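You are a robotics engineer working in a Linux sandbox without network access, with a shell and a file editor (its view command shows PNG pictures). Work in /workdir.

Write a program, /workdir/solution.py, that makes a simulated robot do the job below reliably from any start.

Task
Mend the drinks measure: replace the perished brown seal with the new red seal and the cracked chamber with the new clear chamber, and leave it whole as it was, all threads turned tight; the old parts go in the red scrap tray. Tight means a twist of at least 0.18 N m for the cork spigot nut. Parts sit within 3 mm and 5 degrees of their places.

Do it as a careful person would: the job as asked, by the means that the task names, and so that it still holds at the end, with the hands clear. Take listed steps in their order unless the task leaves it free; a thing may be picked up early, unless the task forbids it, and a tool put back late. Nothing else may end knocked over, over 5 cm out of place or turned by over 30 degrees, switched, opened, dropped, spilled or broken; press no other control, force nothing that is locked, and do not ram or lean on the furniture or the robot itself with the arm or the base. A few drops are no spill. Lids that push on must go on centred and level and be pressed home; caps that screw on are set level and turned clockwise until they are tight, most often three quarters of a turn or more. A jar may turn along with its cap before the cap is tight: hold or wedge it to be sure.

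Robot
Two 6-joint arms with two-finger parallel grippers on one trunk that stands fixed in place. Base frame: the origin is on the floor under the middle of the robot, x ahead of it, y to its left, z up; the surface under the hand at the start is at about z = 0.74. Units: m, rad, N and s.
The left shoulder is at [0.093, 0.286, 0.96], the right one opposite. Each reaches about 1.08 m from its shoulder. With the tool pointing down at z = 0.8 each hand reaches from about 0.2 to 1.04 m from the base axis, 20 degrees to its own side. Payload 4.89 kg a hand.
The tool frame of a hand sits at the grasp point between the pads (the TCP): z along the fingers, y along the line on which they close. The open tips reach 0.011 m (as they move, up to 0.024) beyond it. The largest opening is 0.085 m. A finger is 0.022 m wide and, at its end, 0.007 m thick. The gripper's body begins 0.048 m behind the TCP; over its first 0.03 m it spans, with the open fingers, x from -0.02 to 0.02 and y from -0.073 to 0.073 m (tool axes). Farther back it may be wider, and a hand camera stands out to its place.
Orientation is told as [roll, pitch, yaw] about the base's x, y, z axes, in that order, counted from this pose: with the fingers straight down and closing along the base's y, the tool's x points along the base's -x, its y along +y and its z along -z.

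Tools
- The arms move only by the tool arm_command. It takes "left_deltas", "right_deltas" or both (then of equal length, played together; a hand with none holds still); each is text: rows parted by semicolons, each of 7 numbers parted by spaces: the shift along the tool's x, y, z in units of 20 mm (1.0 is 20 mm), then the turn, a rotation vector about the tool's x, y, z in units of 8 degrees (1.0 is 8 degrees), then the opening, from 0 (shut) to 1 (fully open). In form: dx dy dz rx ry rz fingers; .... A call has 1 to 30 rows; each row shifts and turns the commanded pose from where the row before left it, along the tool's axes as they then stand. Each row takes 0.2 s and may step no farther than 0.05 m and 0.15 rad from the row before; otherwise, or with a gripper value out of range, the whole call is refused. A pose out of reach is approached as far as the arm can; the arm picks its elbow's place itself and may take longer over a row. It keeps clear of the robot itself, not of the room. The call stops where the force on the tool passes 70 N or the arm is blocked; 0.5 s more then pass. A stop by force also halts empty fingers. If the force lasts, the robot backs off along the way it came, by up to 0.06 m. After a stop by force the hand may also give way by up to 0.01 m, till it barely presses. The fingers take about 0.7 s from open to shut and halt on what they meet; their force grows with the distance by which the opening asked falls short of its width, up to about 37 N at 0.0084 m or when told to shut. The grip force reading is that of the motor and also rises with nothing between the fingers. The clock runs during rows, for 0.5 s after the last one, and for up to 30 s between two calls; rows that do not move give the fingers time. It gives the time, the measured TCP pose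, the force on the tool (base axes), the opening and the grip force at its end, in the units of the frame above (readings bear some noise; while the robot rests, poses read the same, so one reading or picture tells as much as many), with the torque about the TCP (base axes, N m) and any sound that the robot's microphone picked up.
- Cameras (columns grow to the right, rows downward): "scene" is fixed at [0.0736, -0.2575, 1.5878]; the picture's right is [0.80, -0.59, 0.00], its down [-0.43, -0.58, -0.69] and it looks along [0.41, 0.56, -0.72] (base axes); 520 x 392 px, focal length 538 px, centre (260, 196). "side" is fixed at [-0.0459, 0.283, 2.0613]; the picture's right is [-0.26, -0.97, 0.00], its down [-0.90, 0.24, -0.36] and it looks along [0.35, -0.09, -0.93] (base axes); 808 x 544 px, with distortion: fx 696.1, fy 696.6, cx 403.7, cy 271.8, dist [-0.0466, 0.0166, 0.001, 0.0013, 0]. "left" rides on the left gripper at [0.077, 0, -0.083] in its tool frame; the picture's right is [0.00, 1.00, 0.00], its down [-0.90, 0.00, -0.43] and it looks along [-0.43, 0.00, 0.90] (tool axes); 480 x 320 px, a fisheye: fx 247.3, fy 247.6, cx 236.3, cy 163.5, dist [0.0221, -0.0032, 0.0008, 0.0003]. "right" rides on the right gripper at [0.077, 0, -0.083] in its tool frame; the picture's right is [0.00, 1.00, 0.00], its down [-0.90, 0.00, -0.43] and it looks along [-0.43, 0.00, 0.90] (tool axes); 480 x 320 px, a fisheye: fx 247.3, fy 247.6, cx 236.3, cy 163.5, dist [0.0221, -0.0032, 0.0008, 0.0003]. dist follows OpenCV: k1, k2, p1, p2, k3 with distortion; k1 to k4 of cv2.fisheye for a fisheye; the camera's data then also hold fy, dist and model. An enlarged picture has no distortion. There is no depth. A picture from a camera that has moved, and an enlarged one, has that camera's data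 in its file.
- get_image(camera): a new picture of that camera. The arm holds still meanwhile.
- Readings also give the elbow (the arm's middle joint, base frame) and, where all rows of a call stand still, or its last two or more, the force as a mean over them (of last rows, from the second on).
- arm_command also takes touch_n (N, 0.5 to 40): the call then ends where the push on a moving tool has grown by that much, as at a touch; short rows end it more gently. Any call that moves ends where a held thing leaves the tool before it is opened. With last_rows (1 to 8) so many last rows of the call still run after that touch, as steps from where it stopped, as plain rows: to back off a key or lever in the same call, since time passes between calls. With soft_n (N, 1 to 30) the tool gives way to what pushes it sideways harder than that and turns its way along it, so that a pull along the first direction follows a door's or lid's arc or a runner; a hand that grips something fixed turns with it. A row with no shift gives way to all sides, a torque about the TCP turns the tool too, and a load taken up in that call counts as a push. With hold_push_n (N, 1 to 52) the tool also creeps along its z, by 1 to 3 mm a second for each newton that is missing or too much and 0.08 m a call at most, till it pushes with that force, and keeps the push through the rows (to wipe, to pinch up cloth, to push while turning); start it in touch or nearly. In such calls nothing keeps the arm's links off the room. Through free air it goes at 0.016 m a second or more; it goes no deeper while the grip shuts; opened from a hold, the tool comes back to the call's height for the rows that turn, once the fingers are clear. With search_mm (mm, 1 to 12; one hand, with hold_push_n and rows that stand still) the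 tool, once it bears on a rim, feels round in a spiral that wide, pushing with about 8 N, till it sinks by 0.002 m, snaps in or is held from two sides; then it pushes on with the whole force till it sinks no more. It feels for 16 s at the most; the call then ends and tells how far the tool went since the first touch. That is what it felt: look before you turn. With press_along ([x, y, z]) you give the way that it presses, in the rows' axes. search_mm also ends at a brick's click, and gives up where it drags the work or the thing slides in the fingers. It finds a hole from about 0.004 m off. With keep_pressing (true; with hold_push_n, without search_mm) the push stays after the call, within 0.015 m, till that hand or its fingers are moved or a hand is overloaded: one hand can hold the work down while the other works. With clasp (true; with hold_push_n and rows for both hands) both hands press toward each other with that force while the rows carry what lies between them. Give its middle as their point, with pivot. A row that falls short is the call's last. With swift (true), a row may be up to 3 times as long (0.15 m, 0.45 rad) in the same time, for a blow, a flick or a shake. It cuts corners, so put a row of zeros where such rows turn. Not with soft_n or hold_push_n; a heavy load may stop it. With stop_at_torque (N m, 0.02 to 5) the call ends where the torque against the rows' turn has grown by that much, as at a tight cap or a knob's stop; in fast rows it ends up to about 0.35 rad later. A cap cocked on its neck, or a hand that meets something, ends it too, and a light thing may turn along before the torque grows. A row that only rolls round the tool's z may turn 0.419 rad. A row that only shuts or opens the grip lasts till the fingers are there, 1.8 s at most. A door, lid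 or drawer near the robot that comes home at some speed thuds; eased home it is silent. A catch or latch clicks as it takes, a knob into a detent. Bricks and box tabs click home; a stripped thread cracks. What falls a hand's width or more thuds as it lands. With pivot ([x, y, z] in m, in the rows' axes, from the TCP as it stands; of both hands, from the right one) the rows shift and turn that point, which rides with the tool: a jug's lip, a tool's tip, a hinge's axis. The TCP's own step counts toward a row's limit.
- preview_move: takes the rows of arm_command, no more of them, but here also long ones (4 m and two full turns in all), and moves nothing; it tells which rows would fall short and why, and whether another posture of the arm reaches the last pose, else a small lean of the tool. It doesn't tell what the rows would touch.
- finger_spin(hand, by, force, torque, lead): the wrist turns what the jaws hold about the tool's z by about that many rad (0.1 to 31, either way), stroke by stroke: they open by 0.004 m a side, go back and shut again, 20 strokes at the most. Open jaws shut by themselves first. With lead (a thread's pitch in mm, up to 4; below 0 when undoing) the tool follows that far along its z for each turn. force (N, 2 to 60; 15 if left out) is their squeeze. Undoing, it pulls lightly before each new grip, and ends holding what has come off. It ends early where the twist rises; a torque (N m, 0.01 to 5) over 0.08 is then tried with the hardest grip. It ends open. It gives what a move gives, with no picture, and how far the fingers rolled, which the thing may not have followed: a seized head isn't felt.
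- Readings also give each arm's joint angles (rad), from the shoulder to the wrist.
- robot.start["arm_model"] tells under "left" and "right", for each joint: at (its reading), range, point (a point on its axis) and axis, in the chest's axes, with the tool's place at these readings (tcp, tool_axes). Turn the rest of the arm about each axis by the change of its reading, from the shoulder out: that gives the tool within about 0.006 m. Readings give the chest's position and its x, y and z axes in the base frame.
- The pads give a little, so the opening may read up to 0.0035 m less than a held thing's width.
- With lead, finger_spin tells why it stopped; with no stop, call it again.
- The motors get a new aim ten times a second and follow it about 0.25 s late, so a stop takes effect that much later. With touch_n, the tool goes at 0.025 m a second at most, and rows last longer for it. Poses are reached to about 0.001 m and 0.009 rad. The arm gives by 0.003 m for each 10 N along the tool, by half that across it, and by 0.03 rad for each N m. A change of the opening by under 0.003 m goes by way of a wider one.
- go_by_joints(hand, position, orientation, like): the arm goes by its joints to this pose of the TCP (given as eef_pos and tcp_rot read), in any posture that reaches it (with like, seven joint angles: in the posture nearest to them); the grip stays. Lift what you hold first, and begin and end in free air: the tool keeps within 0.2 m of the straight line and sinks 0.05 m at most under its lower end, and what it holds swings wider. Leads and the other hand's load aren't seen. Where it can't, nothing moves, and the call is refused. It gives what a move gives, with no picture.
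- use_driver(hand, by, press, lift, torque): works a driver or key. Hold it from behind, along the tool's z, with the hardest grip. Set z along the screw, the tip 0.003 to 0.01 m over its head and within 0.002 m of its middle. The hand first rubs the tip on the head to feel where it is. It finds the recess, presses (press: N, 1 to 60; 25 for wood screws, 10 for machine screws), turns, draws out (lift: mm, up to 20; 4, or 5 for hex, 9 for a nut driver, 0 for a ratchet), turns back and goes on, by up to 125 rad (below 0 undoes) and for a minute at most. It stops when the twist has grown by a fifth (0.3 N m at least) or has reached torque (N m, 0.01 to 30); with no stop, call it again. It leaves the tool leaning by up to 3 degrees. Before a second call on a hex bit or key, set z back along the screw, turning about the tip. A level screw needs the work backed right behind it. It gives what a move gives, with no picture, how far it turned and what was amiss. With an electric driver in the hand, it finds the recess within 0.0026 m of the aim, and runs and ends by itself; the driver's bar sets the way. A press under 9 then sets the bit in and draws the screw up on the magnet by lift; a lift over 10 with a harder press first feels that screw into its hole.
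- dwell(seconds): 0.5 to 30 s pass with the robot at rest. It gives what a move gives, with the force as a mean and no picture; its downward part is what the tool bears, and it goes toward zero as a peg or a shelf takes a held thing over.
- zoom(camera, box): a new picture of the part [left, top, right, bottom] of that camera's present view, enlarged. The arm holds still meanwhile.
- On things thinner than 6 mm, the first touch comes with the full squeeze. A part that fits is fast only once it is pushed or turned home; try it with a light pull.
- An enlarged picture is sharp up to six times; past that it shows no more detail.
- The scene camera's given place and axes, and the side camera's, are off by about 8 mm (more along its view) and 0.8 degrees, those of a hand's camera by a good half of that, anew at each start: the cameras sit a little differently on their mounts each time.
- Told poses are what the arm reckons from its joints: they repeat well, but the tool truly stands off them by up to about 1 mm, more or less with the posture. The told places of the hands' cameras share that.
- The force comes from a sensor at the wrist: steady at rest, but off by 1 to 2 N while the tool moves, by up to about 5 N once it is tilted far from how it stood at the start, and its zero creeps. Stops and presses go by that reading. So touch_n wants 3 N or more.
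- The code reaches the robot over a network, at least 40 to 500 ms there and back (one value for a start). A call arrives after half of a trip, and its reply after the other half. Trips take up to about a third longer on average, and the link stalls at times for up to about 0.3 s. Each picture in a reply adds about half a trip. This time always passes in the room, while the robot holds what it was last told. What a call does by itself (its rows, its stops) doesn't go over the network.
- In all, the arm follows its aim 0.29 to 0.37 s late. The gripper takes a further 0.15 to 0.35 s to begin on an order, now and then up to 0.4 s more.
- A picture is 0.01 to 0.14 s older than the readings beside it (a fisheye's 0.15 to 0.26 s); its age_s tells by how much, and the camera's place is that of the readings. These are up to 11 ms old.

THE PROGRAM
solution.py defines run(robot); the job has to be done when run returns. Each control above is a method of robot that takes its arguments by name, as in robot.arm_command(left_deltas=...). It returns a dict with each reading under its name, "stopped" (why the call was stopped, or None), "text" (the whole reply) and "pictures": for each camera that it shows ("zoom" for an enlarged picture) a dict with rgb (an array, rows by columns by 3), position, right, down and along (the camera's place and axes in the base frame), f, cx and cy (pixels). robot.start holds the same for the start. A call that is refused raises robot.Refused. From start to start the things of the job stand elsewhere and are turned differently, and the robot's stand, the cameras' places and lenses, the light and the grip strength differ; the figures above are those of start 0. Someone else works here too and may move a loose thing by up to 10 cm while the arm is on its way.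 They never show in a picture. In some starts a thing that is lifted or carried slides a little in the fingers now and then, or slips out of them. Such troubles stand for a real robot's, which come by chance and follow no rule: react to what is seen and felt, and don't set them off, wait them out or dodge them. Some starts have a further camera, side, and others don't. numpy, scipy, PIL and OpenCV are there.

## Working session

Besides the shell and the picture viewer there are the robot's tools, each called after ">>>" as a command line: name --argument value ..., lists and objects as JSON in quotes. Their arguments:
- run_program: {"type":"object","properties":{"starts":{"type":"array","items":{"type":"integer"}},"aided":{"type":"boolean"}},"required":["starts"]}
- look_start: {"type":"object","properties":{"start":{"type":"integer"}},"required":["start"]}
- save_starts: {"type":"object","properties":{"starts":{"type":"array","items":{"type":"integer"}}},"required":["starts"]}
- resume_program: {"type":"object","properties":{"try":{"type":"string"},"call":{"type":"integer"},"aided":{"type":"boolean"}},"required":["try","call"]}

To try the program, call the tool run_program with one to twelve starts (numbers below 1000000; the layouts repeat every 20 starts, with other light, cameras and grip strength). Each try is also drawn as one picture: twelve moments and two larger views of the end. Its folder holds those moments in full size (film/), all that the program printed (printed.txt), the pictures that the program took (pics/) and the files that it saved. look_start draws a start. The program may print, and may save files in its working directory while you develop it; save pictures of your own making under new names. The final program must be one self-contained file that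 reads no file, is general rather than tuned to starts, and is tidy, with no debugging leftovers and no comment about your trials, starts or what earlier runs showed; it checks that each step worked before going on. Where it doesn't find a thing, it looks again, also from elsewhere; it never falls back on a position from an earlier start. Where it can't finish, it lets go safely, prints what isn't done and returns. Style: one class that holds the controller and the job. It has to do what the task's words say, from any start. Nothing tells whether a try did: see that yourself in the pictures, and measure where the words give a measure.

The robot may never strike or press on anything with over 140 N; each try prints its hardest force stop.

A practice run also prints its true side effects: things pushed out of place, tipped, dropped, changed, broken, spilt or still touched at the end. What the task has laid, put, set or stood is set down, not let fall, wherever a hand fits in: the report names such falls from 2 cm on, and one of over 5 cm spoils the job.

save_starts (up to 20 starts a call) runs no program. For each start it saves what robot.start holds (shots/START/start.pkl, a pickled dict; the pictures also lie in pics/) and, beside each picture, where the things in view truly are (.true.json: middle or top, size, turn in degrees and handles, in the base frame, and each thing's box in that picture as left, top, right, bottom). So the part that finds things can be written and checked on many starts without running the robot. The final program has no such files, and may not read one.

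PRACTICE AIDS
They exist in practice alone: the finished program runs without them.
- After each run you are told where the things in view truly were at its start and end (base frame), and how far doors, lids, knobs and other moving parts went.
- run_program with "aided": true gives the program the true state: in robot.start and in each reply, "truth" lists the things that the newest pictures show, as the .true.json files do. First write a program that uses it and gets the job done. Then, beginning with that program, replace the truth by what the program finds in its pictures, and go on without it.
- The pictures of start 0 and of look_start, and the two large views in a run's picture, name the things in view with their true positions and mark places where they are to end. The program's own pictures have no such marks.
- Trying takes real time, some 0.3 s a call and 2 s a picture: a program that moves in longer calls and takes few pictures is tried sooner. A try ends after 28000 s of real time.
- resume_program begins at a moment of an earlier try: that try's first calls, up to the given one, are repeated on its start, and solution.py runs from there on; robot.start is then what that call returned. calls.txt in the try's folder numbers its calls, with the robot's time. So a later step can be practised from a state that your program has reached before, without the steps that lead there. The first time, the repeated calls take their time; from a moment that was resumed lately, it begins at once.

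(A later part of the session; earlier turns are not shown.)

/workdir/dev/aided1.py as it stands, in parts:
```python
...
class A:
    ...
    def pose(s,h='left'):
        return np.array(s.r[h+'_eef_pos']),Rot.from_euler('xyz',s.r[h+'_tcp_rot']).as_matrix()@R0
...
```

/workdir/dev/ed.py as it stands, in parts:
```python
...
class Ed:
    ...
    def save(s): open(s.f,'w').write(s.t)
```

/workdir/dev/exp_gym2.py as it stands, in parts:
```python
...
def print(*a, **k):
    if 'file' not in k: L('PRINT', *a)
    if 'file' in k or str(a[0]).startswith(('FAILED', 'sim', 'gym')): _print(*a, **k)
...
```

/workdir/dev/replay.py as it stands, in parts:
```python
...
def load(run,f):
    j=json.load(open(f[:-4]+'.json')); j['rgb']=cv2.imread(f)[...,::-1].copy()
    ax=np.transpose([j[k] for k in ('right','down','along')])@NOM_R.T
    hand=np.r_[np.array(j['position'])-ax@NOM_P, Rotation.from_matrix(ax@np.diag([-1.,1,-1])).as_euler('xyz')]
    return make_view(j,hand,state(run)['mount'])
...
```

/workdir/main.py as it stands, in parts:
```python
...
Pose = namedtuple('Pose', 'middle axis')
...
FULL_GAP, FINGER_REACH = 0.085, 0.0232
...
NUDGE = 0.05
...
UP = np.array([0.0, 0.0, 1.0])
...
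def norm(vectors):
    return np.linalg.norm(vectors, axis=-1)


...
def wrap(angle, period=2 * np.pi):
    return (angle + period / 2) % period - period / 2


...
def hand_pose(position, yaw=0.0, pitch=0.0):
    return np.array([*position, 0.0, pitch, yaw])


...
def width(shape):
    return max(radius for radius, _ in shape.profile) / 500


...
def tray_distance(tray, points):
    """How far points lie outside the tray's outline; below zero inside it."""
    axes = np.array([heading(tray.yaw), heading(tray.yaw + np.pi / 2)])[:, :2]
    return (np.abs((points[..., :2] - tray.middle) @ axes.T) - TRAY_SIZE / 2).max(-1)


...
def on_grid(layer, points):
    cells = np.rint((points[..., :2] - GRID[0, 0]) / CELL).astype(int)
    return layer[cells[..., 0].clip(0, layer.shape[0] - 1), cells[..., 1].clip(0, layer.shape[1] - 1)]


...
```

```bash
cd /workdir; sed -n 336,356p runs/030_start45/log.txt | cut -c1-200; echo; sed -n 97,135p runs/030_start38/log.txt | cut -c1-200; ls runs/030_start38 runs/030_start38/film; cat dev/exp_gym2.py | head -150
```

```text
t=1386 RECOVERED chrome top
t=1393 tray Tray(middle=array([0.465, 0.39 ]), yaw=np.float64(-0.3141592653589793))
t=1397 confirm cracked chamber [0.4922 0.3851 0.7673] -> None score 0.6
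t=1402 inspect cracked chamber [0.4922 0.3851 0.7673] -> None score 0.63
t=1409 cands cracked chamber [0.444 0.412 0.763] [0.497 0.36  0.763] [0.405 0.376 0.763] [0.424 0.323 0.763] 0.53
t=1428 inspect cracked chamber [0.4435 0.4122 0.7633] -> None score 0.37
t=1437 inspect cracked chamber [0.4968 0.3599 0.7633] -> None score 0.33
t=1446 inspect cracked chamber [0.405  0.3757 0.7633] -> None score 0.26
t=1454 inspect cracked chamber [0.4244 0.3227 0.7633] -> None score 0.26
t=1476 cands cracked chamber [0.443 0.413 0.763] [ 0.603 -0.125  0.763] [0.525 0.401 0.763] [0.549 0.211 0.826] 0.49
t=1513 inspect cracked chamber [0.4425 0.4126 0.7633] -> None score 0.37
t=1524 inspect cracked chamber [ 0.603  -0.1255  0.7633] -> None score 0.31
t=1534 inspect cracked chamber [0.5252 0.4012 0.7633] -> None score 0.34
t=1542 inspect cracked chamber [0.5494 0.2114 0.8263] -> None score 0.21
t=1566 cands cracked chamber [ 0.607 -0.129  0.763] [0.437 0.409 0.763] [ 0.394 -0.075  0.761] [ 0.394 -0.108  0.761] 0.39
t=1605 inspect cracked chamber [ 0.6066 -0.1286  0.7633] -> None score 0.3
t=1616 inspect cracked chamber [0.4374 0.4089 0.7633] -> None score 0.39
t=1625 inspect cracked chamber [ 0.3944 -0.0754  0.7613] -> None score 0.31
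t=1634 inspect cracked chamber [ 0.3936 -0.1081  0.7613] -> None score 0.29
PRINT FAILED t=1634 cracked chamber move lost; truly ([0.485, 0.397, 0.768], 0)
t=1646 confirm cork spigot nut [0.4567 0.2149 0.7598] -> [0.3 0.3 0. ] score 0.73

t=368 TOSSED cork spigot nut drop ([0.556, 0.194, 0.756], 114)
t=371 confirm cork spigot nut [0.5161 0.2048 0.7604] -> None score 0.15
t=376 inspect cork spigot nut [0.5161 0.2048 0.7604] -> None score 0.31
t=382 cands cork spigot nut [0.711 0.148 0.76 ] [0.735 0.143 0.76 ] [0.477 0.21  0.76 ] [0.56  0.193 0.752] 0.37
t=395 inspect cork spigot nut [0.7113 0.1476 0.7604] -> None score 0.4
t=403 inspect cork spigot nut [0.7352 0.1429 0.7604] -> None score 0.36
t=412 inspect cork spigot nut [0.4767 0.2095 0.7604] -> None score 0.33
t=420 inspect cork spigot nut [0.5595 0.1926 0.7525] -> (array([0.5571, 0.1934, 0.7537]), array([ 0.9041, -0.16  , -0.3962])) score 0.58
t=427 inspect cork spigot nut [0.5571 0.1934 0.7537] -> (array([0.557 , 0.1936, 0.7537]), array([ 0.906 , -0.1605, -0.3916])) score 0.59
t=427 choose [0.5526 0.1974 0.7729 0.     0.5236 0.2   ] 120
t=436   move TOUCH [0.5526 0.1974 0.7809] err [ 0.5  0.  41.4 -5.   2.4] [ 1.3  0.7 -0.1]
PRINT cork spigot nut: something was in the way
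t=445 inspect cork spigot nut [0.557  0.1936 0.7537] -> (array([0.5568, 0.1941, 0.755 ]), array([ 0.9022, -0.1629, -0.3994])) score 0.6
t=445 choose [ 0.5558  0.1943  0.7717  0.      0.7854 -0.1786] 120
t=454   move TOUCH [0.5558 0.1943 0.7797] err [-0.1 -0.1 46.1  2.   1.6] [0.8 0.1 1.6]
PRINT cork spigot nut: something was in the way
t=462 inspect cork spigot nut [0.5568 0.1941 0.755 ] -> (array([0.5568, 0.1944, 0.7563]), array([ 0.9009, -0.1628, -0.4024])) score 0.6
t=462 choose [ 0.543   0.2264  0.7731  0.      0.     -2.    ] 297
t=475   move  [0.543  0.2264 0.7811] err [ 0.1 -0.4  0.6  2.  -3. ] [ 0.4 -0.1 -0.4]
t=476   move  [0.543  0.2264 0.7771] err [-0.  -0.4 -0.6  2.  -3. ] [ 1.1 -0.1 -0.2]
t=479   move TOUCH [0.5688 0.1667 0.7731] err [-20.2  48.6   0.3   2.   -2. ] [ 1.1  1.5 -0.6]
t=481 NUDGED cork spigot nut [0.5568 0.1944 0.7563] -> [0.5606 0.1865 0.7556]
t=486 inspect cork spigot nut [0.5606 0.1865 0.7556] -> (array([0.5568, 0.1906, 0.7549]), array([ 0.9192,  0.0035, -0.3938])) score 0.57
t=486 choose [0.5444 0.1905 0.7763 0.     0.     0.2   ] 96
t=495   move TOUCH [0.5444 0.1905 0.7843] err [ 0.3 -0.3 40.2  0.  -2. ] [1.1 0.  1.1]
PRINT cork spigot nut: something was in the way
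t=504 inspect cork spigot nut [0.5568 0.1906 0.7549] -> (array([0.5567, 0.1908, 0.7557]), array([ 0.9177,  0.0035, -0.3971])) score 0.59
t=504 choose [0.5544 0.1928 0.7734 0.     0.6981 0.2   ] 96
t=514   move TOUCH [0.5544 0.1928 0.7814] err [ 0.5 -0.2 40.   0.   1.9] [2.1 1.1 1.2]
PRINT cork spigot nut: something was in the way
t=523 inspect cork spigot nut [0.5567 0.1908 0.7557] -> (array([0.557 , 0.1907, 0.7553]), array([ 0.9206,  0.0035, -0.3905])) score 0.59
t=523 choose [ 0.5432  0.2227  0.7731  0.      0.     -2.    ] 297
t=535   move  [0.5432 0.2227 0.7811] err [0.5 0.3 0.  0.  3. ] [ 0.8 -0.6 -0.5]
t=536   move  [0.5432 0.2227 0.7771] err [-0.3  0.   0.3  0.   3. ] [ 1.  -0.2 -0.1]
t=539   move TOUCH [0.569  0.163  0.7731] err [-21.4  51.3   0.    0.    3. ] [ 1.   1.1 -1.2]
t=541 NUDGED cork spigot nut [0.557  0.1907 0.7553] -> [0.56   0.1847 0.7554]
t=545 inspect cork spigot nut [0.56   0.1847 0.7554] -> (array([0.5574, 0.1982, 0.7535]), array([ 0.9294,  0.0279, -0.3681])) score 0.55
t=545 choose [0.5499 0.2    0.7736 0.     0.3491 0.4   ] 120
t=556   move TOUCH [0.5499 0.2    0.7816] err [ 0.7  0.1 39.6 -5.   1.9] [1.5 0.8 0.8]
runs/030_start38:
calls.txt
film
film.png
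log.txt
pics
printed.txt
rec.pkl
solution.py
state.pkl

runs/030_start38/film:
00_0s.png
01_53s.png
02_110s.png
03_177s.png
04_277s.png
05_424s.png
06_584s.png
07_761s.png
08_944s.png
09_1165s.png
10_1439s.png
11_1704s.png

class Proxy:
    def __init__(s, r): s.r = r; s.truth = []; s.start = r.start; s.Refused = r.Refused; s.nz = 0
    def __getattr__(s, name):
        f = getattr(s.r, name)
        def g(**k):
            r = f(**k)
            if name == 'zoom': s.nz += 1
            if r.get('truth'): s.truth = r['truth']
            if name == 'arm_command' and ('out of reach' in r['text'] or (r['stopped'] and 'as was asked' not in r['stopped'])):
                L('   ARM', r['time'], r['stopped'], [l for l in r['text'].split('\n') if 'out of reach' in l], r['left_joint angles'])
            return r
        return g
WORD = {NUT: 'spigot', TOP: 'chrome', OLD_CHAMBER: 'cracked', OLD_SEAL: 'perished', NEW_SEAL: 'new red', NEW_CHAMBER: 'new clear'}
_print = print
def print(*a, **k):
    if 'file' not in k: L('PRINT', *a)
    if 'file' in k or str(a[0]).startswith(('FAILED', 'sim', 'gym')): _print(*a, **k)
class Dev(MeasureMender):
    forced = None
    def __init__(self, robot):
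        self.rec = []
        super().__init__(Proxy(robot))
        self.rng = np.random.default_rng(int(abs(robot.start['left_eef_pos'][0]) * 1e4) + SEED)
    def true(self, part):
        return next((t for t in self.robot.truth if WORD[part] in t['name']), None)
    def look(self, point, half):
        v = super().look(point, half)
        self.rec.append(dict(z=self.robot.nz - 1, t=self.reading['time'], hand=v['hand'], half=half, point=np.array(point),
                             truth=self.robot.truth, held=self.held and self.held.name, hold=self.hold and tuple(self.hold), places={p.name: tuple(q) for p, q in self.places.items()}))
        return v
    def check_hold(self):
        super().check_hold(); t = self.true(self.held)
        if t:
            d = (np.array(t['centre']) - self.hand()[:3]) @ tool_axes(self.hand()) - self.hold.middle
            tilt = np.degrees(np.arccos((tool_axes(self.hand()) @ self.hold.axis)[2]))
            if norm(d) > 0.004 or abs(wrap(tilt - t['tilt'], 360)) > 5 and not (self.held.shape.clear and abs(180 - tilt - t['tilt']) < 5): L('   WRONG hold', d.round(4), 'tilt', t['tilt'], 'est', tilt.round())
    def find(self, part):
        try: pose = super().find(part)
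        except LookupError:
            self.robot.get_image(camera='scene'); t = self.true(part); raise LookupError(f"lost; truly {t and (t['centre'], t['tilt'])}")
        t = self.true(part); tilt = np.degrees(np.arccos(pose.axis[2]))
        if not t or norm(pose.middle - t['centre']) > 0.003 or abs(tilt - t['tilt']) > 6 and not (part.shape.clear and abs(180 - tilt - t['tilt']) < 6):
            L(_t(self), '   WRONG find', part.name, pose.middle, tilt.round(), t and (t['centre'], t['tilt']))
        return pose
    def plan_grasp(self, part, pose):
        if self.forced is not None and pose.axis[2] > 0.99:
            return self.choose(part, [(0, self.grasp(part, pose, y, self.forced)) for y in np.linspace(-2, 2, 21)])
        return super().plan_grasp(part, pose)
    def toss(self, part):
        mode, self.forced = self.mode, None
        belief = None
        if mode == 'topple':
            opts = {}
            for (c, spot), yaw in itertools.product(self.free_spots(part, 0.0, self.rod - [0.05, 0], 0.065), np.linspace(-2, 2, 11)):
                opts[tuple(self.placing(spot, self.table + 0.008, yaw, 1.05))] = c + self.rng.uniform(0, 2)
            goal = self.choose(part, [(c, np.array(h)) for h, c in opts.items()])
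            self.travel(goal); self.move(goal)
        elif mode in ('base', 'move'):
            near = self.base + self.rng.uniform(0.2, 0.25) * heading(self.rng.uniform(-0.6, 0.3))[:2] if mode == 'base' else self.rod + self.rng.uniform(0.05, 0.2) * heading(self.rng.uniform(-3.1, 3.1))[:2]
            spots = self.free_spots(part, 0.0, near, 0.032)
            opts = {tuple(self.placing(spot, self.table + 0.001, yaw, -self.lean())): (8 * c, spot) for (c, spot), yaw in itertools.product(spots, np.linspace(-2, 2, 17))}
            goal = self.choose(part, [(c, np.array(h)) for h, (c, _) in opts.items()])
            self.travel(goal); self.move(goal + RISE * 0.04); self.move(goal, step=0.005, touch=5)
            spot = opts[tuple(goal)][1]; belief = spot + unit(np.array([0.45, 0.15]) - spot) * self.rng.uniform(0.04, 0.1)
        else:
            spot = self.rod + self.rng.uniform(0.0, 0.1) * heading(self.rng.uniform(1.2, 4.4))[:2]
            if part in SCRAP and self.rng.random() < 0.5: spot = self.tray.middle + self.rng.uniform(-0.05, 0.05, 2)
            self.travel(hand_pose([*spot, 0], 0.0, self.rng.uniform(-0.25, 0.25) if mode == 'drop' else -0.7))
        self.places[part] = resting(part.shape, self.aim if belief is None else belief, self.table); self.held = None
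        self.fingers(width(part.shape) + 0.014); self.robot.dwell(seconds=3); self.lift(); self.robot.get_image(camera='side' if 'side' in self.robot.start['pictures'] else 'scene')
        t = self.true(part); L(_t(self), 'TOSSED', part.name, mode, t and (t['centre'], t['tilt']))
    def stand(self, part):
        if part not in SCRAP and abs(self.lean()) < 0.035 and self.places[part].middle[2] < 0.78 and (abs if part.shape.clear else float)(self.places[part].axis[2]) > 0.99: return self.put_aside(part)
        self.park(); raise RuntimeError('dev: parked for a fresh grip')
    def run(self):
        good = 0; dead = set()
        try:
            self.take_stock()
            self.transfer(NUT, self.put_aside); self.transfer(TOP, self.put_aside)
            self.transfer(OLD_CHAMBER, self.scrap); self.transfer(OLD_SEAL, self.scrap)
            for part in ORDER:
                if part in dead: continue
                self.mode = self.rng.choice([m for m in MODES if m != ('spin' if part.shape in (TUBE, SPIGOT) else 'topple')])
                self.forced = 0.4 if self.mode == 'base' else None
                try:
                    self.transfer(part, self.toss)
                    self.transfer(part, self.scrap if part in SCRAP else self.stand)
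                    L(_t(self), 'RECOVERED', part.name); good += 1
                except (RuntimeError, LookupError) as e:
                    print('FAILED', _t(self), part.name, self.mode, e); self.forced = None; self.withdraw(); dead.add(part)
        finally:
            print('gym recovered', good)
            pickle.dump(self.rec, open('rec.pkl', 'wb'))
```

```bash
cd /workdir; python3 - <<'E'
import pickle, numpy as np
np.set_printoptions(precision=3, suppress=True, linewidth=200)
rec = pickle.load(open('runs/030_start45/rec.pkl','rb'))
for r in rec:
    if 1380 < r['t'] < 1410:
        print(r['t'], r['z'], {k: v[0] for k, v in r['places'].items()})
        print('   ', [(t['name'][:14], t.get('centre')) for t in r['truth'] if any(w in t['name'] for w in ('seal','chamber','top','tray','nut'))])
E
grep -n "tray Tray" runs/030_start45/log.txt; sed -n 269,336p runs/030_start45/log.txt | cut -c1-170
```

```text
1383.1 175 {'cork spigot nut': array([0.457, 0.215, 0.76 ]), 'chrome top': array([0.443, 0.138, 0.747]), 'cracked chamber': array([0.55 , 0.378, 0.767]), 'perished seal': array([0.498, 0.399, 0.75 ]), 'new seal': array([0.514, 0.088, 0.747]), 'new chamber': array([0.41 , 0.285, 0.763])}
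    [('new red seal', [0.514, 0.088, 0.747]), ('new clear cham', [0.41, 0.285, 0.764]), ('chrome chamber', [0.442, 0.137, 0.747]), ('cork spigot nu', [0.457, 0.215, 0.76]), ('perished brown', [0.444, 0.412, 0.751]), ('cracked chambe', [0.485, 0.397, 0.768]), ('red scrap tray', None), ('black thumb nu', [0.502, -0.05, 0.747]), ('black thumb nu', [0.502, -0.102, 0.747]), ('red scrap tray', [0.465, 0.39, 0.752]), ('black thumb nu', [0.502, -0.154, 0.747])]
1386.0 176 {'cork spigot nut': array([0.457, 0.215, 0.76 ]), 'chrome top': array([0.443, 0.138, 0.747]), 'cracked chamber': array([0.55 , 0.378, 0.767]), 'perished seal': array([0.498, 0.399, 0.75 ]), 'new seal': array([0.514, 0.088, 0.747]), 'new chamber': array([0.41 , 0.285, 0.763])}
    [('new red seal', [0.514, 0.088, 0.747]), ('new clear cham', [0.41, 0.285, 0.764]), ('chrome chamber', [0.442, 0.137, 0.747]), ('cork spigot nu', [0.457, 0.215, 0.76]), ('perished brown', [0.444, 0.412, 0.751]), ('cracked chambe', [0.485, 0.397, 0.768]), ('red scrap tray', None), ('black thumb nu', [0.502, -0.05, 0.747]), ('black thumb nu', [0.502, -0.102, 0.747]), ('red scrap tray', [0.465, 0.39, 0.752]), ('black thumb nu', [0.502, -0.154, 0.747])]
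1393.2 177 {'cork spigot nut': array([0.457, 0.215, 0.76 ]), 'chrome top': array([0.442, 0.138, 0.746]), 'cracked chamber': array([0.55 , 0.378, 0.767]), 'perished seal': array([0.498, 0.399, 0.75 ]), 'new seal': array([0.514, 0.088, 0.747]), 'new chamber': array([0.41 , 0.285, 0.763])}
    [('new red seal', [0.514, 0.088, 0.747]), ('new clear cham', [0.41, 0.285, 0.764]), ('chrome chamber', [0.442, 0.137, 0.747]), ('cork spigot nu', [0.457, 0.215, 0.76]), ('perished brown', [0.444, 0.412, 0.751]), ('cracked chambe', [0.485, 0.397, 0.768]), ('red scrap tray', None), ('red scrap tray', [0.465, 0.39, 0.752]), ('black thumb nu', [0.502, -0.206, 0.747]), ('black thumb nu', [0.502, -0.154, 0.747]), ('black thumb nu', [0.502, -0.102, 0.747])]
1397.3 178 {'cork spigot nut': array([0.457, 0.215, 0.76 ]), 'chrome top': array([0.442, 0.138, 0.746]), 'cracked chamber': array([0.492, 0.385, 0.767]), 'perished seal': array([0.498, 0.399, 0.75 ]), 'new seal': array([0.514, 0.088, 0.747]), 'new chamber': array([0.41 , 0.285, 0.763])}
    [('new red seal', [0.514, 0.088, 0.747]), ('new clear cham', [0.41, 0.285, 0.764]), ('chrome chamber', [0.442, 0.137, 0.747]), ('cork spigot nu', [0.457, 0.215, 0.76]), ('perished brown', [0.444, 0.412, 0.751]), ('cracked chambe', [0.485, 0.397, 0.768]), ('red scrap tray', None), ('red scrap tray', [0.465, 0.39, 0.752]), ('black thumb nu', [0.502, -0.206, 0.747]), ('black thumb nu', [0.502, -0.154, 0.747]), ('black thumb nu', [0.502, -0.102, 0.747])]
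1399.4 179 {'cork spigot nut': array([0.457, 0.215, 0.76 ]), 'chrome top': array([0.442, 0.138, 0.746]), 'cracked chamber': array([0.492, 0.385, 0.767]), 'perished seal': array([0.498, 0.399, 0.75 ]), 'new seal': array([0.514, 0.088, 0.747]), 'new chamber': array([0.41 , 0.285, 0.763])}
    [('new red seal', [0.514, 0.088, 0.747]), ('new clear cham', [0.41, 0.285, 0.764]), ('chrome chamber', [0.442, 0.137, 0.747]), ('cork spigot nu', [0.457, 0.215, 0.76]), ('perished brown', [0.444, 0.412, 0.751]), ('cracked chambe', [0.485, 0.397, 0.768]), ('red scrap tray', None), ('red scrap tray', [0.465, 0.39, 0.752]), ('black thumb nu', [0.502, -0.206, 0.747]), ('black thumb nu', [0.502, -0.154, 0.747]), ('black thumb nu', [0.502, -0.102, 0.747])]
1402.3 180 {'cork spigot nut': array([0.457, 0.215, 0.76 ]), 'chrome top': array([0.442, 0.138, 0.746]), 'cracked chamber': array([0.492, 0.385, 0.767]), 'perished seal': array([0.498, 0.399, 0.75 ]), 'new seal': array([0.514, 0.088, 0.747]), 'new chamber': array([0.41 , 0.285, 0.763])}
    [('new red seal', [0.514, 0.088, 0.747]), ('new clear cham', [0.41, 0.285, 0.764]), ('chrome chamber', [0.442, 0.137, 0.747]), ('cork spigot nu', [0.457, 0.215, 0.76]), ('perished brown', [0.444, 0.412, 0.751]), ('cracked chambe', [0.485, 0.397, 0.768]), ('red scrap tray', None), ('red scrap tray', [0.465, 0.39, 0.752]), ('black thumb nu', [0.502, -0.206, 0.747]), ('black thumb nu', [0.502, -0.154, 0.747]), ('black thumb nu', [0.502, -0.102, 0.747])]
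1409.3 181 {'cork spigot nut': array([0.457, 0.215, 0.76 ]), 'chrome top': array([0.442, 0.138, 0.746]), 'cracked chamber': array([0.492, 0.385, 0.767]), 'perished seal': array([0.498, 0.399, 0.75 ]), 'new seal': array([0.514, 0.088, 0.747]), 'new chamber': array([0.41 , 0.285, 0.763])}
    [('new red seal', [0.514, 0.088, 0.747]), ('new clear cham', [0.41, 0.285, 0.764]), ('chrome chamber', [0.442, 0.137, 0.747]), ('cork spigot nu', [0.457, 0.215, 0.76]), ('perished brown', [0.444, 0.412, 0.751]), ('cracked chambe', [0.485, 0.397, 0.768]), ('red scrap tray', None), ('red scrap tray', [0.465, 0.39, 0.752]), ('black thumb nu', [0.502, -0.206, 0.747]), ('black thumb nu', [0.502, -0.154, 0.747]), ('black thumb nu', [0.502, -0.102, 0.747])]
14:t=76 tray Tray(middle=array([0.5225, 0.3825]), yaw=np.float64(-0.17453292519943295))
63:t=255 tray Tray(middle=array([0.5225, 0.3825]), yaw=np.float64(-0.17453292519943295))
75:t=293 tray Tray(middle=array([0.5225, 0.3825]), yaw=np.float64(-0.17453292519943295))
77:t=300 tray Tray(middle=array([0.5225, 0.3825]), yaw=np.float64(-0.17453292519943295))
89:t=341 tray Tray(middle=array([0.5225, 0.38  ]), yaw=np.float64(-0.20943951023931956))
137:t=529 tray Tray(middle=array([0.5225, 0.38  ]), yaw=np.float64(-0.17453292519943295))
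149:t=590 tray Tray(middle=array([0.5225, 0.3825]), yaw=np.float64(-0.17453292519943295))
160:t=630 tray Tray(middle=array([0.5225, 0.3825]), yaw=np.float64(-0.17453292519943295))
337:t=1393 tray Tray(middle=array([0.465, 0.39 ]), yaw=np.float64(-0.3141592653589793))
t=1094 TOSSED chrome top drop ([0.575, 0.362, 0.762], 147)
t=1098 confirm chrome top [0.5229 0.2751 0.7468] -> None score 0.04
t=1103 inspect chrome top [0.5229 0.2751 0.7468] -> None score 0.33
t=1110 cands chrome top [0.578 0.363 0.752] [0.722 0.071 0.752] [0.549 0.212 0.81 ] [0.698 0.123 0.752] 0.57
t=1123 inspect chrome top [0.5776 0.3627 0.752 ] -> (array([0.5782, 0.3612, 0.757 ]), array([-0.5342,  0.1299,  0.8353])) score 0.58
t=1123    WRONG find chrome top [0.5782 0.3612 0.757 ] 33.0 ([0.575, 0.362, 0.762], 147)
t=1132 inspect chrome top [0.5782 0.3612 0.757 ] -> (array([0.5749, 0.3619, 0.7623]), array([ 0.5509, -0.1012, -0.8284])) score 0.66
t=1132 choose [ 0.5867  0.3597  0.7705  0.      0.6109 -0.1816] 192
t=1144   move  [0.5867 0.3597 0.7785] err [-0.1 -0.4 -0.2  2.  -3.9] [0.6 0.4 0.6]
t=1145   move TOUCH [0.5867 0.3597 0.7745] err [-0.4 -0.1  1.8 -6.   8.1] [1.1 0.  0.4]
PRINT chrome top: something was in the way
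t=1152 inspect chrome top [0.5749 0.3619 0.7623] -> (array([0.5748, 0.362 , 0.7628]), array([ 0.5576, -0.1172, -0.8218])) score 0.64
t=1152 choose [ 0.5836  0.3561  0.7711  0.      0.5236 -0.8   ] 192
t=1166   move  [0.5836 0.3561 0.7791] err [ 0.3  0.1  0.4  2.  -1.6] [1.6 0.6 0.6]
t=1167   move TOUCH [0.5836 0.3561 0.7751] err [ 1.4 -0.1  3.6  3.  -1.6] [2.2 0.7 0.7]
PRINT chrome top: something was in the way
t=1174 inspect chrome top [0.5748 0.362  0.7628] -> (array([0.5753, 0.362 , 0.7615]), array([ 0.554 , -0.1134, -0.8247])) score 0.65
t=1174 choose [ 0.6093  0.366   0.7765  0.      0.     -0.4   ] 297
t=1187   move  [0.6093 0.366  0.7845] err [0.1 0.  0.2 0.  0. ] [-0.2  0.5  0.3]
t=1188   move  [0.6093 0.366  0.7805] err [ 0.3 -0.2  0.3  0.   0. ] [0.7 0.3 0.1]
t=1196 NUDGED chrome top [0.5753 0.362  0.7615] -> [0.5302 0.3566 0.7621]
t=1200 inspect chrome top [0.5302 0.3566 0.7621] -> (array([0.5095, 0.3635, 0.7601]), array([ 0.4671, -0.1716, -0.8674])) score 0.72
t=1200 choose [0.5211 0.3659 0.769  0.     0.6981 0.4   ] 240
t=1211   move TOUCH [0.5211 0.3659 0.777 ] err [ 0.1 -0.1 36.2  2.   1.9] [ 0.2 -1.3  2.5]
PRINT chrome top: something was in the way
t=1219 inspect chrome top [0.5095 0.3635 0.7601] -> (array([0.5098, 0.3635, 0.76  ]), array([ 0.471 , -0.1711, -0.8654])) score 0.7
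t=1219 choose [ 0.5167  0.3616  0.769   0.      0.2618 -0.2   ] 240
t=1230   move  [0.5167 0.3616 0.777 ] err [ 0.1  0.1  0.3  2.  -1.8] [0.1 0.2 0.1]
t=1232   move  [0.5167 0.3616 0.773 ] err [-0.5 -0.   0.1  0.  -1.8] [-1.1  1.5  2.4]
t=1233 confirm chrome top [0.5098 0.3635 0.76  ] -> [ 0.6 -0.6  0. ] score 0.72
t=1237 picked chrome top [0.005  0.     0.0108]
t=1237 hold chrome top [0.0044 0.0005 0.0098] 135.3 0.0461 score 0.68
t=1237 choose [ 0.6005  0.0858  0.7719  0.     -0.88    0.25  ] 2312
t=1242 hold chrome top [0.004  0.0005 0.0102] 135.3 0.0461 score 0.64
t=1249   move TOUCH [0.6    0.0857 0.7469] err [ 0.6  0.2 25.4 -4.   0. ] [0.7 0.  1.9]
PRINT chrome top: dev: parked for a fresh grip
t=1259 inspect chrome top [0.6056 0.0876 0.7623] -> (array([0.5801, 0.0839, 0.7467]), array([0., 0., 1.])) score 0.75
t=1259 choose [0.5801 0.0839 0.7678 0.     0.     0.    ] 576
t=1272   move  [0.5801 0.0839 0.7758] err [-0.1  0.3  0.6 -1.  -2. ] [-0.1  0.3  0.3]
t=1274   move  [0.5801 0.0839 0.7718] err [0.2 0.2 0.4 2.  3. ] [ 0.5  0.6 -0.1]
t=1275 confirm chrome top [0.5801 0.0839 0.7467] -> [ 0.1 -0.2  0. ] score 0.73
   ARM 1280.2 stopped in row 6 (left hand): the held thing left the tool; the commanded pose is now the measured one [] [0.356, 0.391, 0.0, 1.684, 2.073, 1.571, 0.356]
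PRINT chrome top: it slipped out of the fingers
t=1286 inspect chrome top [0.5801 0.0836 0.7468] -> None score 0.17
t=1293 cands chrome top [0.593 0.019 0.747] [0.717 0.081 0.754] [0.589 0.215 0.752] [0.58  0.168 0.752] 0.67
t=1305 inspect chrome top [0.5933 0.0187 0.7468] -> (array([0.5943, 0.0185, 0.7465]), array([ 0.,  0., -1.])) score 0.71
t=1305 choose [ 0.5837  0.0206  0.7641  0.     -0.8727 -0.2   ] 576
t=1319   move  [0.5837 0.0206 0.7721] err [ 0.1  0.3  0.8 -2.   1.7] [-0.4 -0.3  1.1]
t=1320   move  [0.5837 0.0206 0.7681] err [-0.   0.3  0.1 -2.   1.7] [-0.5 -0.1  1.4]
t=1322 confirm chrome top [0.5943 0.0185 0.7465] -> [ 1.9 -0.5  0. ] score 0.5
t=1326 picked chrome top [0.0066 0.     0.0196]
t=1326 hold chrome top [0.0054 0.0002 0.0204] -130.0 0.0461 score 0.41
t=1326 choose [ 0.4431  0.0924  0.7648  0.      1.12   -0.5   ] 2176
t=1332 hold chrome top [0.0058 0.0001 0.0198] -130.0 0.0461 score 0.51
t=1339   move TOUCH [0.4428 0.0927 0.7392] err [ 0.4 -0.1 25.4  3.  -3. ] [2.4 0.3 2.3]
PRINT chrome top: dev: parked for a fresh grip
t=1348 inspect chrome top [0.4253 0.1023 0.7608] -> (array([0.4406, 0.0932, 0.7469]), array([0., 0., 1.])) score 0.74
t=1348 choose [0.4406 0.0932 0.768  0.     0.     0.    ] 576
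t=1360   move  [0.4406 0.0932 0.776 ] err [ 0.2 -0.5  0.6 -2.  -4. ] [-0.3  0.7  0.5]
t=1362   move  [0.4406 0.0932 0.772 ] err [ 0.9  0.3  0.5 -2.  -4. ] [0.5 0.4 0.3]
t=1363 confirm chrome top [0.4406 0.0932 0.7469] -> [ 0.4 -0.2  0. ] score 0.75
t=1368 picked chrome top [-0.0004  0.      0.0213]
t=1368 hold chrome top [-0.0009  0.0001  0.0217] -0.3 0.0452 score 0.66
t=1368 choose [0.4417 0.1374 0.7685 0.     0.005  0.    ] 544
t=1371 hold chrome top [-0.0009  0.0001  0.0217] -0.3 0.0452 score 0.65
t=1378   move TOUCH [0.4417 0.1374 0.7435] err [ 0.2  0.2 24.7  2.  -2. ] [0.5 0.9 1.1]
t=1386 inspect chrome top [0.4428 0.1377 0.7468] -> (array([0.4423, 0.1376, 0.7465]), array([0., 0., 1.])) score 0.76
t=1386 RECOVERED chrome top
```

View /workdir/runs/030_start38/film/06_584s.png

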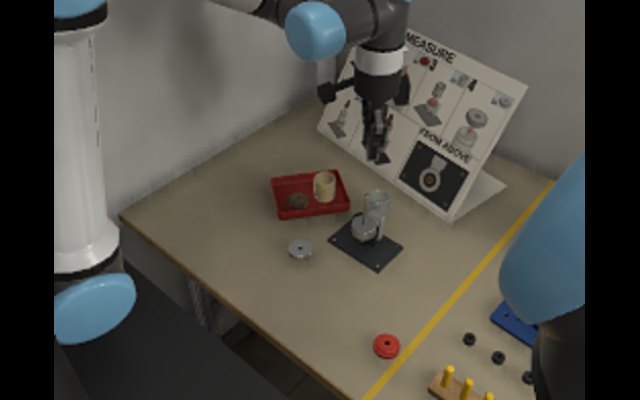

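```bash
cd /workdir; cp main.py dev/main_030.py; cat dev/ed.py; cat > /tmp/e1.py <<'E'
import sys; sys.path.insert(0,'dev')
from ed import Ed
e=Ed()
e.r('''        for part, pose in self.places.items():
            if old and tray_distance(old, pose.middle) < 0 < tray_distance(tray, pose.middle) + 0.02:
                self.places[part] = Pose(pose.middle + [*tray.middle - old.middle, 0], pose.axis)
        self.tray = tray
''','''        for part, pose in self.places.items():
            if old and tray_distance(old, pose.middle) < 0 and norm(tray.middle - old.middle) > 0.008:
                turn = Rotation.from_rotvec(UP * wrap(tray.yaw - old.yaw, np.pi))
                offset = turn.apply(pose.middle - [*old.middle, 0])
                self.places[part] = Pose(offset + [*tray.middle, 0], turn.apply(pose.axis))
        self.tray = tray
''')
e.r('''            ahead = on_grid(room, pose.middle + np.outer(np.linspace(0, NUDGE, 6), way))
            for yaw in np.linspace(-2, 2, 11):
                hand = hand_pose([*behind[:2], max(floor + 0.01, bottom + 0.004) + FINGER_REACH], yaw)
                options[tuple(hand)] = -1000 * np.minimum(ahead, 0.04).mean(), way
''','''            ahead = on_grid(room, pose.middle + np.outer(np.linspace(0, NUDGE, 6), way))
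            swept = np.linspace(behind, pose.middle + way * (NUDGE + width(shape) / 2), 24)
            cost = 100 * np.any(np.abs(tray_distance(self.tray, swept)) < 0.005) - 1000 * np.minimum(ahead, 0.04).mean()
            for yaw in np.linspace(-2, 2, 11):
                hand = hand_pose([*behind[:2], max(floor + 0.01, bottom + 0.004) + FINGER_REACH], yaw)
                options[tuple(hand)] = cost, way
''')
e.r('for _ in range(12):\n            try:','for _ in range(16):\n            try:')
e.save()
E
python3 /tmp/e1.py; awk 'length>120' main.py; grep -n "def nudge" -A24 main.py
```

```text
import re
class Ed:
    def __init__(s,f='/workdir/main.py'): s.f=f; s.t=open(f).read()
    def r(s,a,b):
        assert s.t.count(a)==1,(s.t.count(a),a); s.t=s.t.replace(a,b)
    def fn(s,name,new):
        m=list(re.finditer(r'^( *)(?:@staticmethod\n *)?def '+name+r'\(.*\n(?:\n*\1 +\S.*\n)*',s.t,re.M))
        m=[x for x in m if len(x.group(1))<=4]
        assert len(m)==1 or name=='run',(name,len(m)); m=m[0]
        new=new.strip('\n')
        s.t=s.t[:m.start()]+(new+'\n' if new else '')+s.t[m.end()+(0 if new else 1):]
    def save(s): open(s.f,'w').write(s.t)
845:    def nudge(self, part, pose):
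846-        """Pushes a part that is hemmed in, with shut fingers, to where it has more room."""
847-        shape, options = part.shape, {}
848-        bottom = pose.middle[2] - depth(shape, pose.axis)
849-        inside = tray_distance(self.tray, pose.middle) < 0
850-        floor = self.table + TRAY_FLOOR * inside
851-        room = inset((self.obstacles(part) < 0.008) & ((tray_distance(self.tray, GRID) < 0) == inside))
852-        for way in axes_at([90]):
853-            behind = pose.middle - way * (np.hypot(width(shape), height(shape)) / 2 + 0.01)
854-            ahead = on_grid(room, pose.middle + np.outer(np.linspace(0, NUDGE, 6), way))
855-            swept = np.linspace(behind, pose.middle + way * (NUDGE + width(shape) / 2), 24)
856-            cost = 100 * np.any(np.abs(tray_distance(self.tray, swept)) < 0.005) - 1000 * np.minimum(ahead, 0.04).mean()
857-            for yaw in np.linspace(-2, 2, 11):
858-                hand = hand_pose([*behind[:2], max(floor + 0.01, bottom + 0.004) + FINGER_REACH], yaw)
859-                options[tuple(hand)] = cost, way
860-        start = self.choose(part, [(cost, np.array(hand)) for hand, (cost, _) in options.items()], shut=True)
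861-        push = options[tuple(start)][1] * NUDGE
862-        self.approach(start, 0)
863-        self.move(start + np.r_[1.3 * push, 0, 0, 0], step=0.005, touch=4)
864-        self.places[part] = resting(shape, pose.middle + 0.7 * (self.aim - start)[:3], floor, pose.axis)
865-        self.lift()
866-
867-    def pick(self, part):
868-        shape, pose = part.shape, self.find(part)
869-        self.misses += 1
```

```bash
cd /workdir; cat > /tmp/e2.py <<'E'
import sys; sys.path.insert(0,'dev')
from ed import Ed
e=Ed()
e.r('''            cost = 100 * np.any(np.abs(tray_distance(self.tray, swept)) < 0.005) - 1000 * np.minimum(ahead, 0.04).mean()
''','''            shoves_tray = np.any(np.abs(tray_distance(self.tray, swept)) < 0.005)
''')
e.r('''                options[tuple(hand)] = cost, way
''','''                options[tuple(hand)] = 100 * shoves_tray - 1000 * np.minimum(ahead, 0.04).mean(), way
''')
e.save()
E
python3 /tmp/e2.py; awk 'length>120' main.py; python3 -c "import ast;ast.parse(open('main.py').read())"; python3 -m pyflakes main.py 2>&1 | head; cp main.py solution.py; free -m
```

```text
python3.13: No module named pyflakes
               total        used        free      shared  buff/cache   available
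Mem:            3984         353        3649          13         210        3630
Swap:              0           0           0
```

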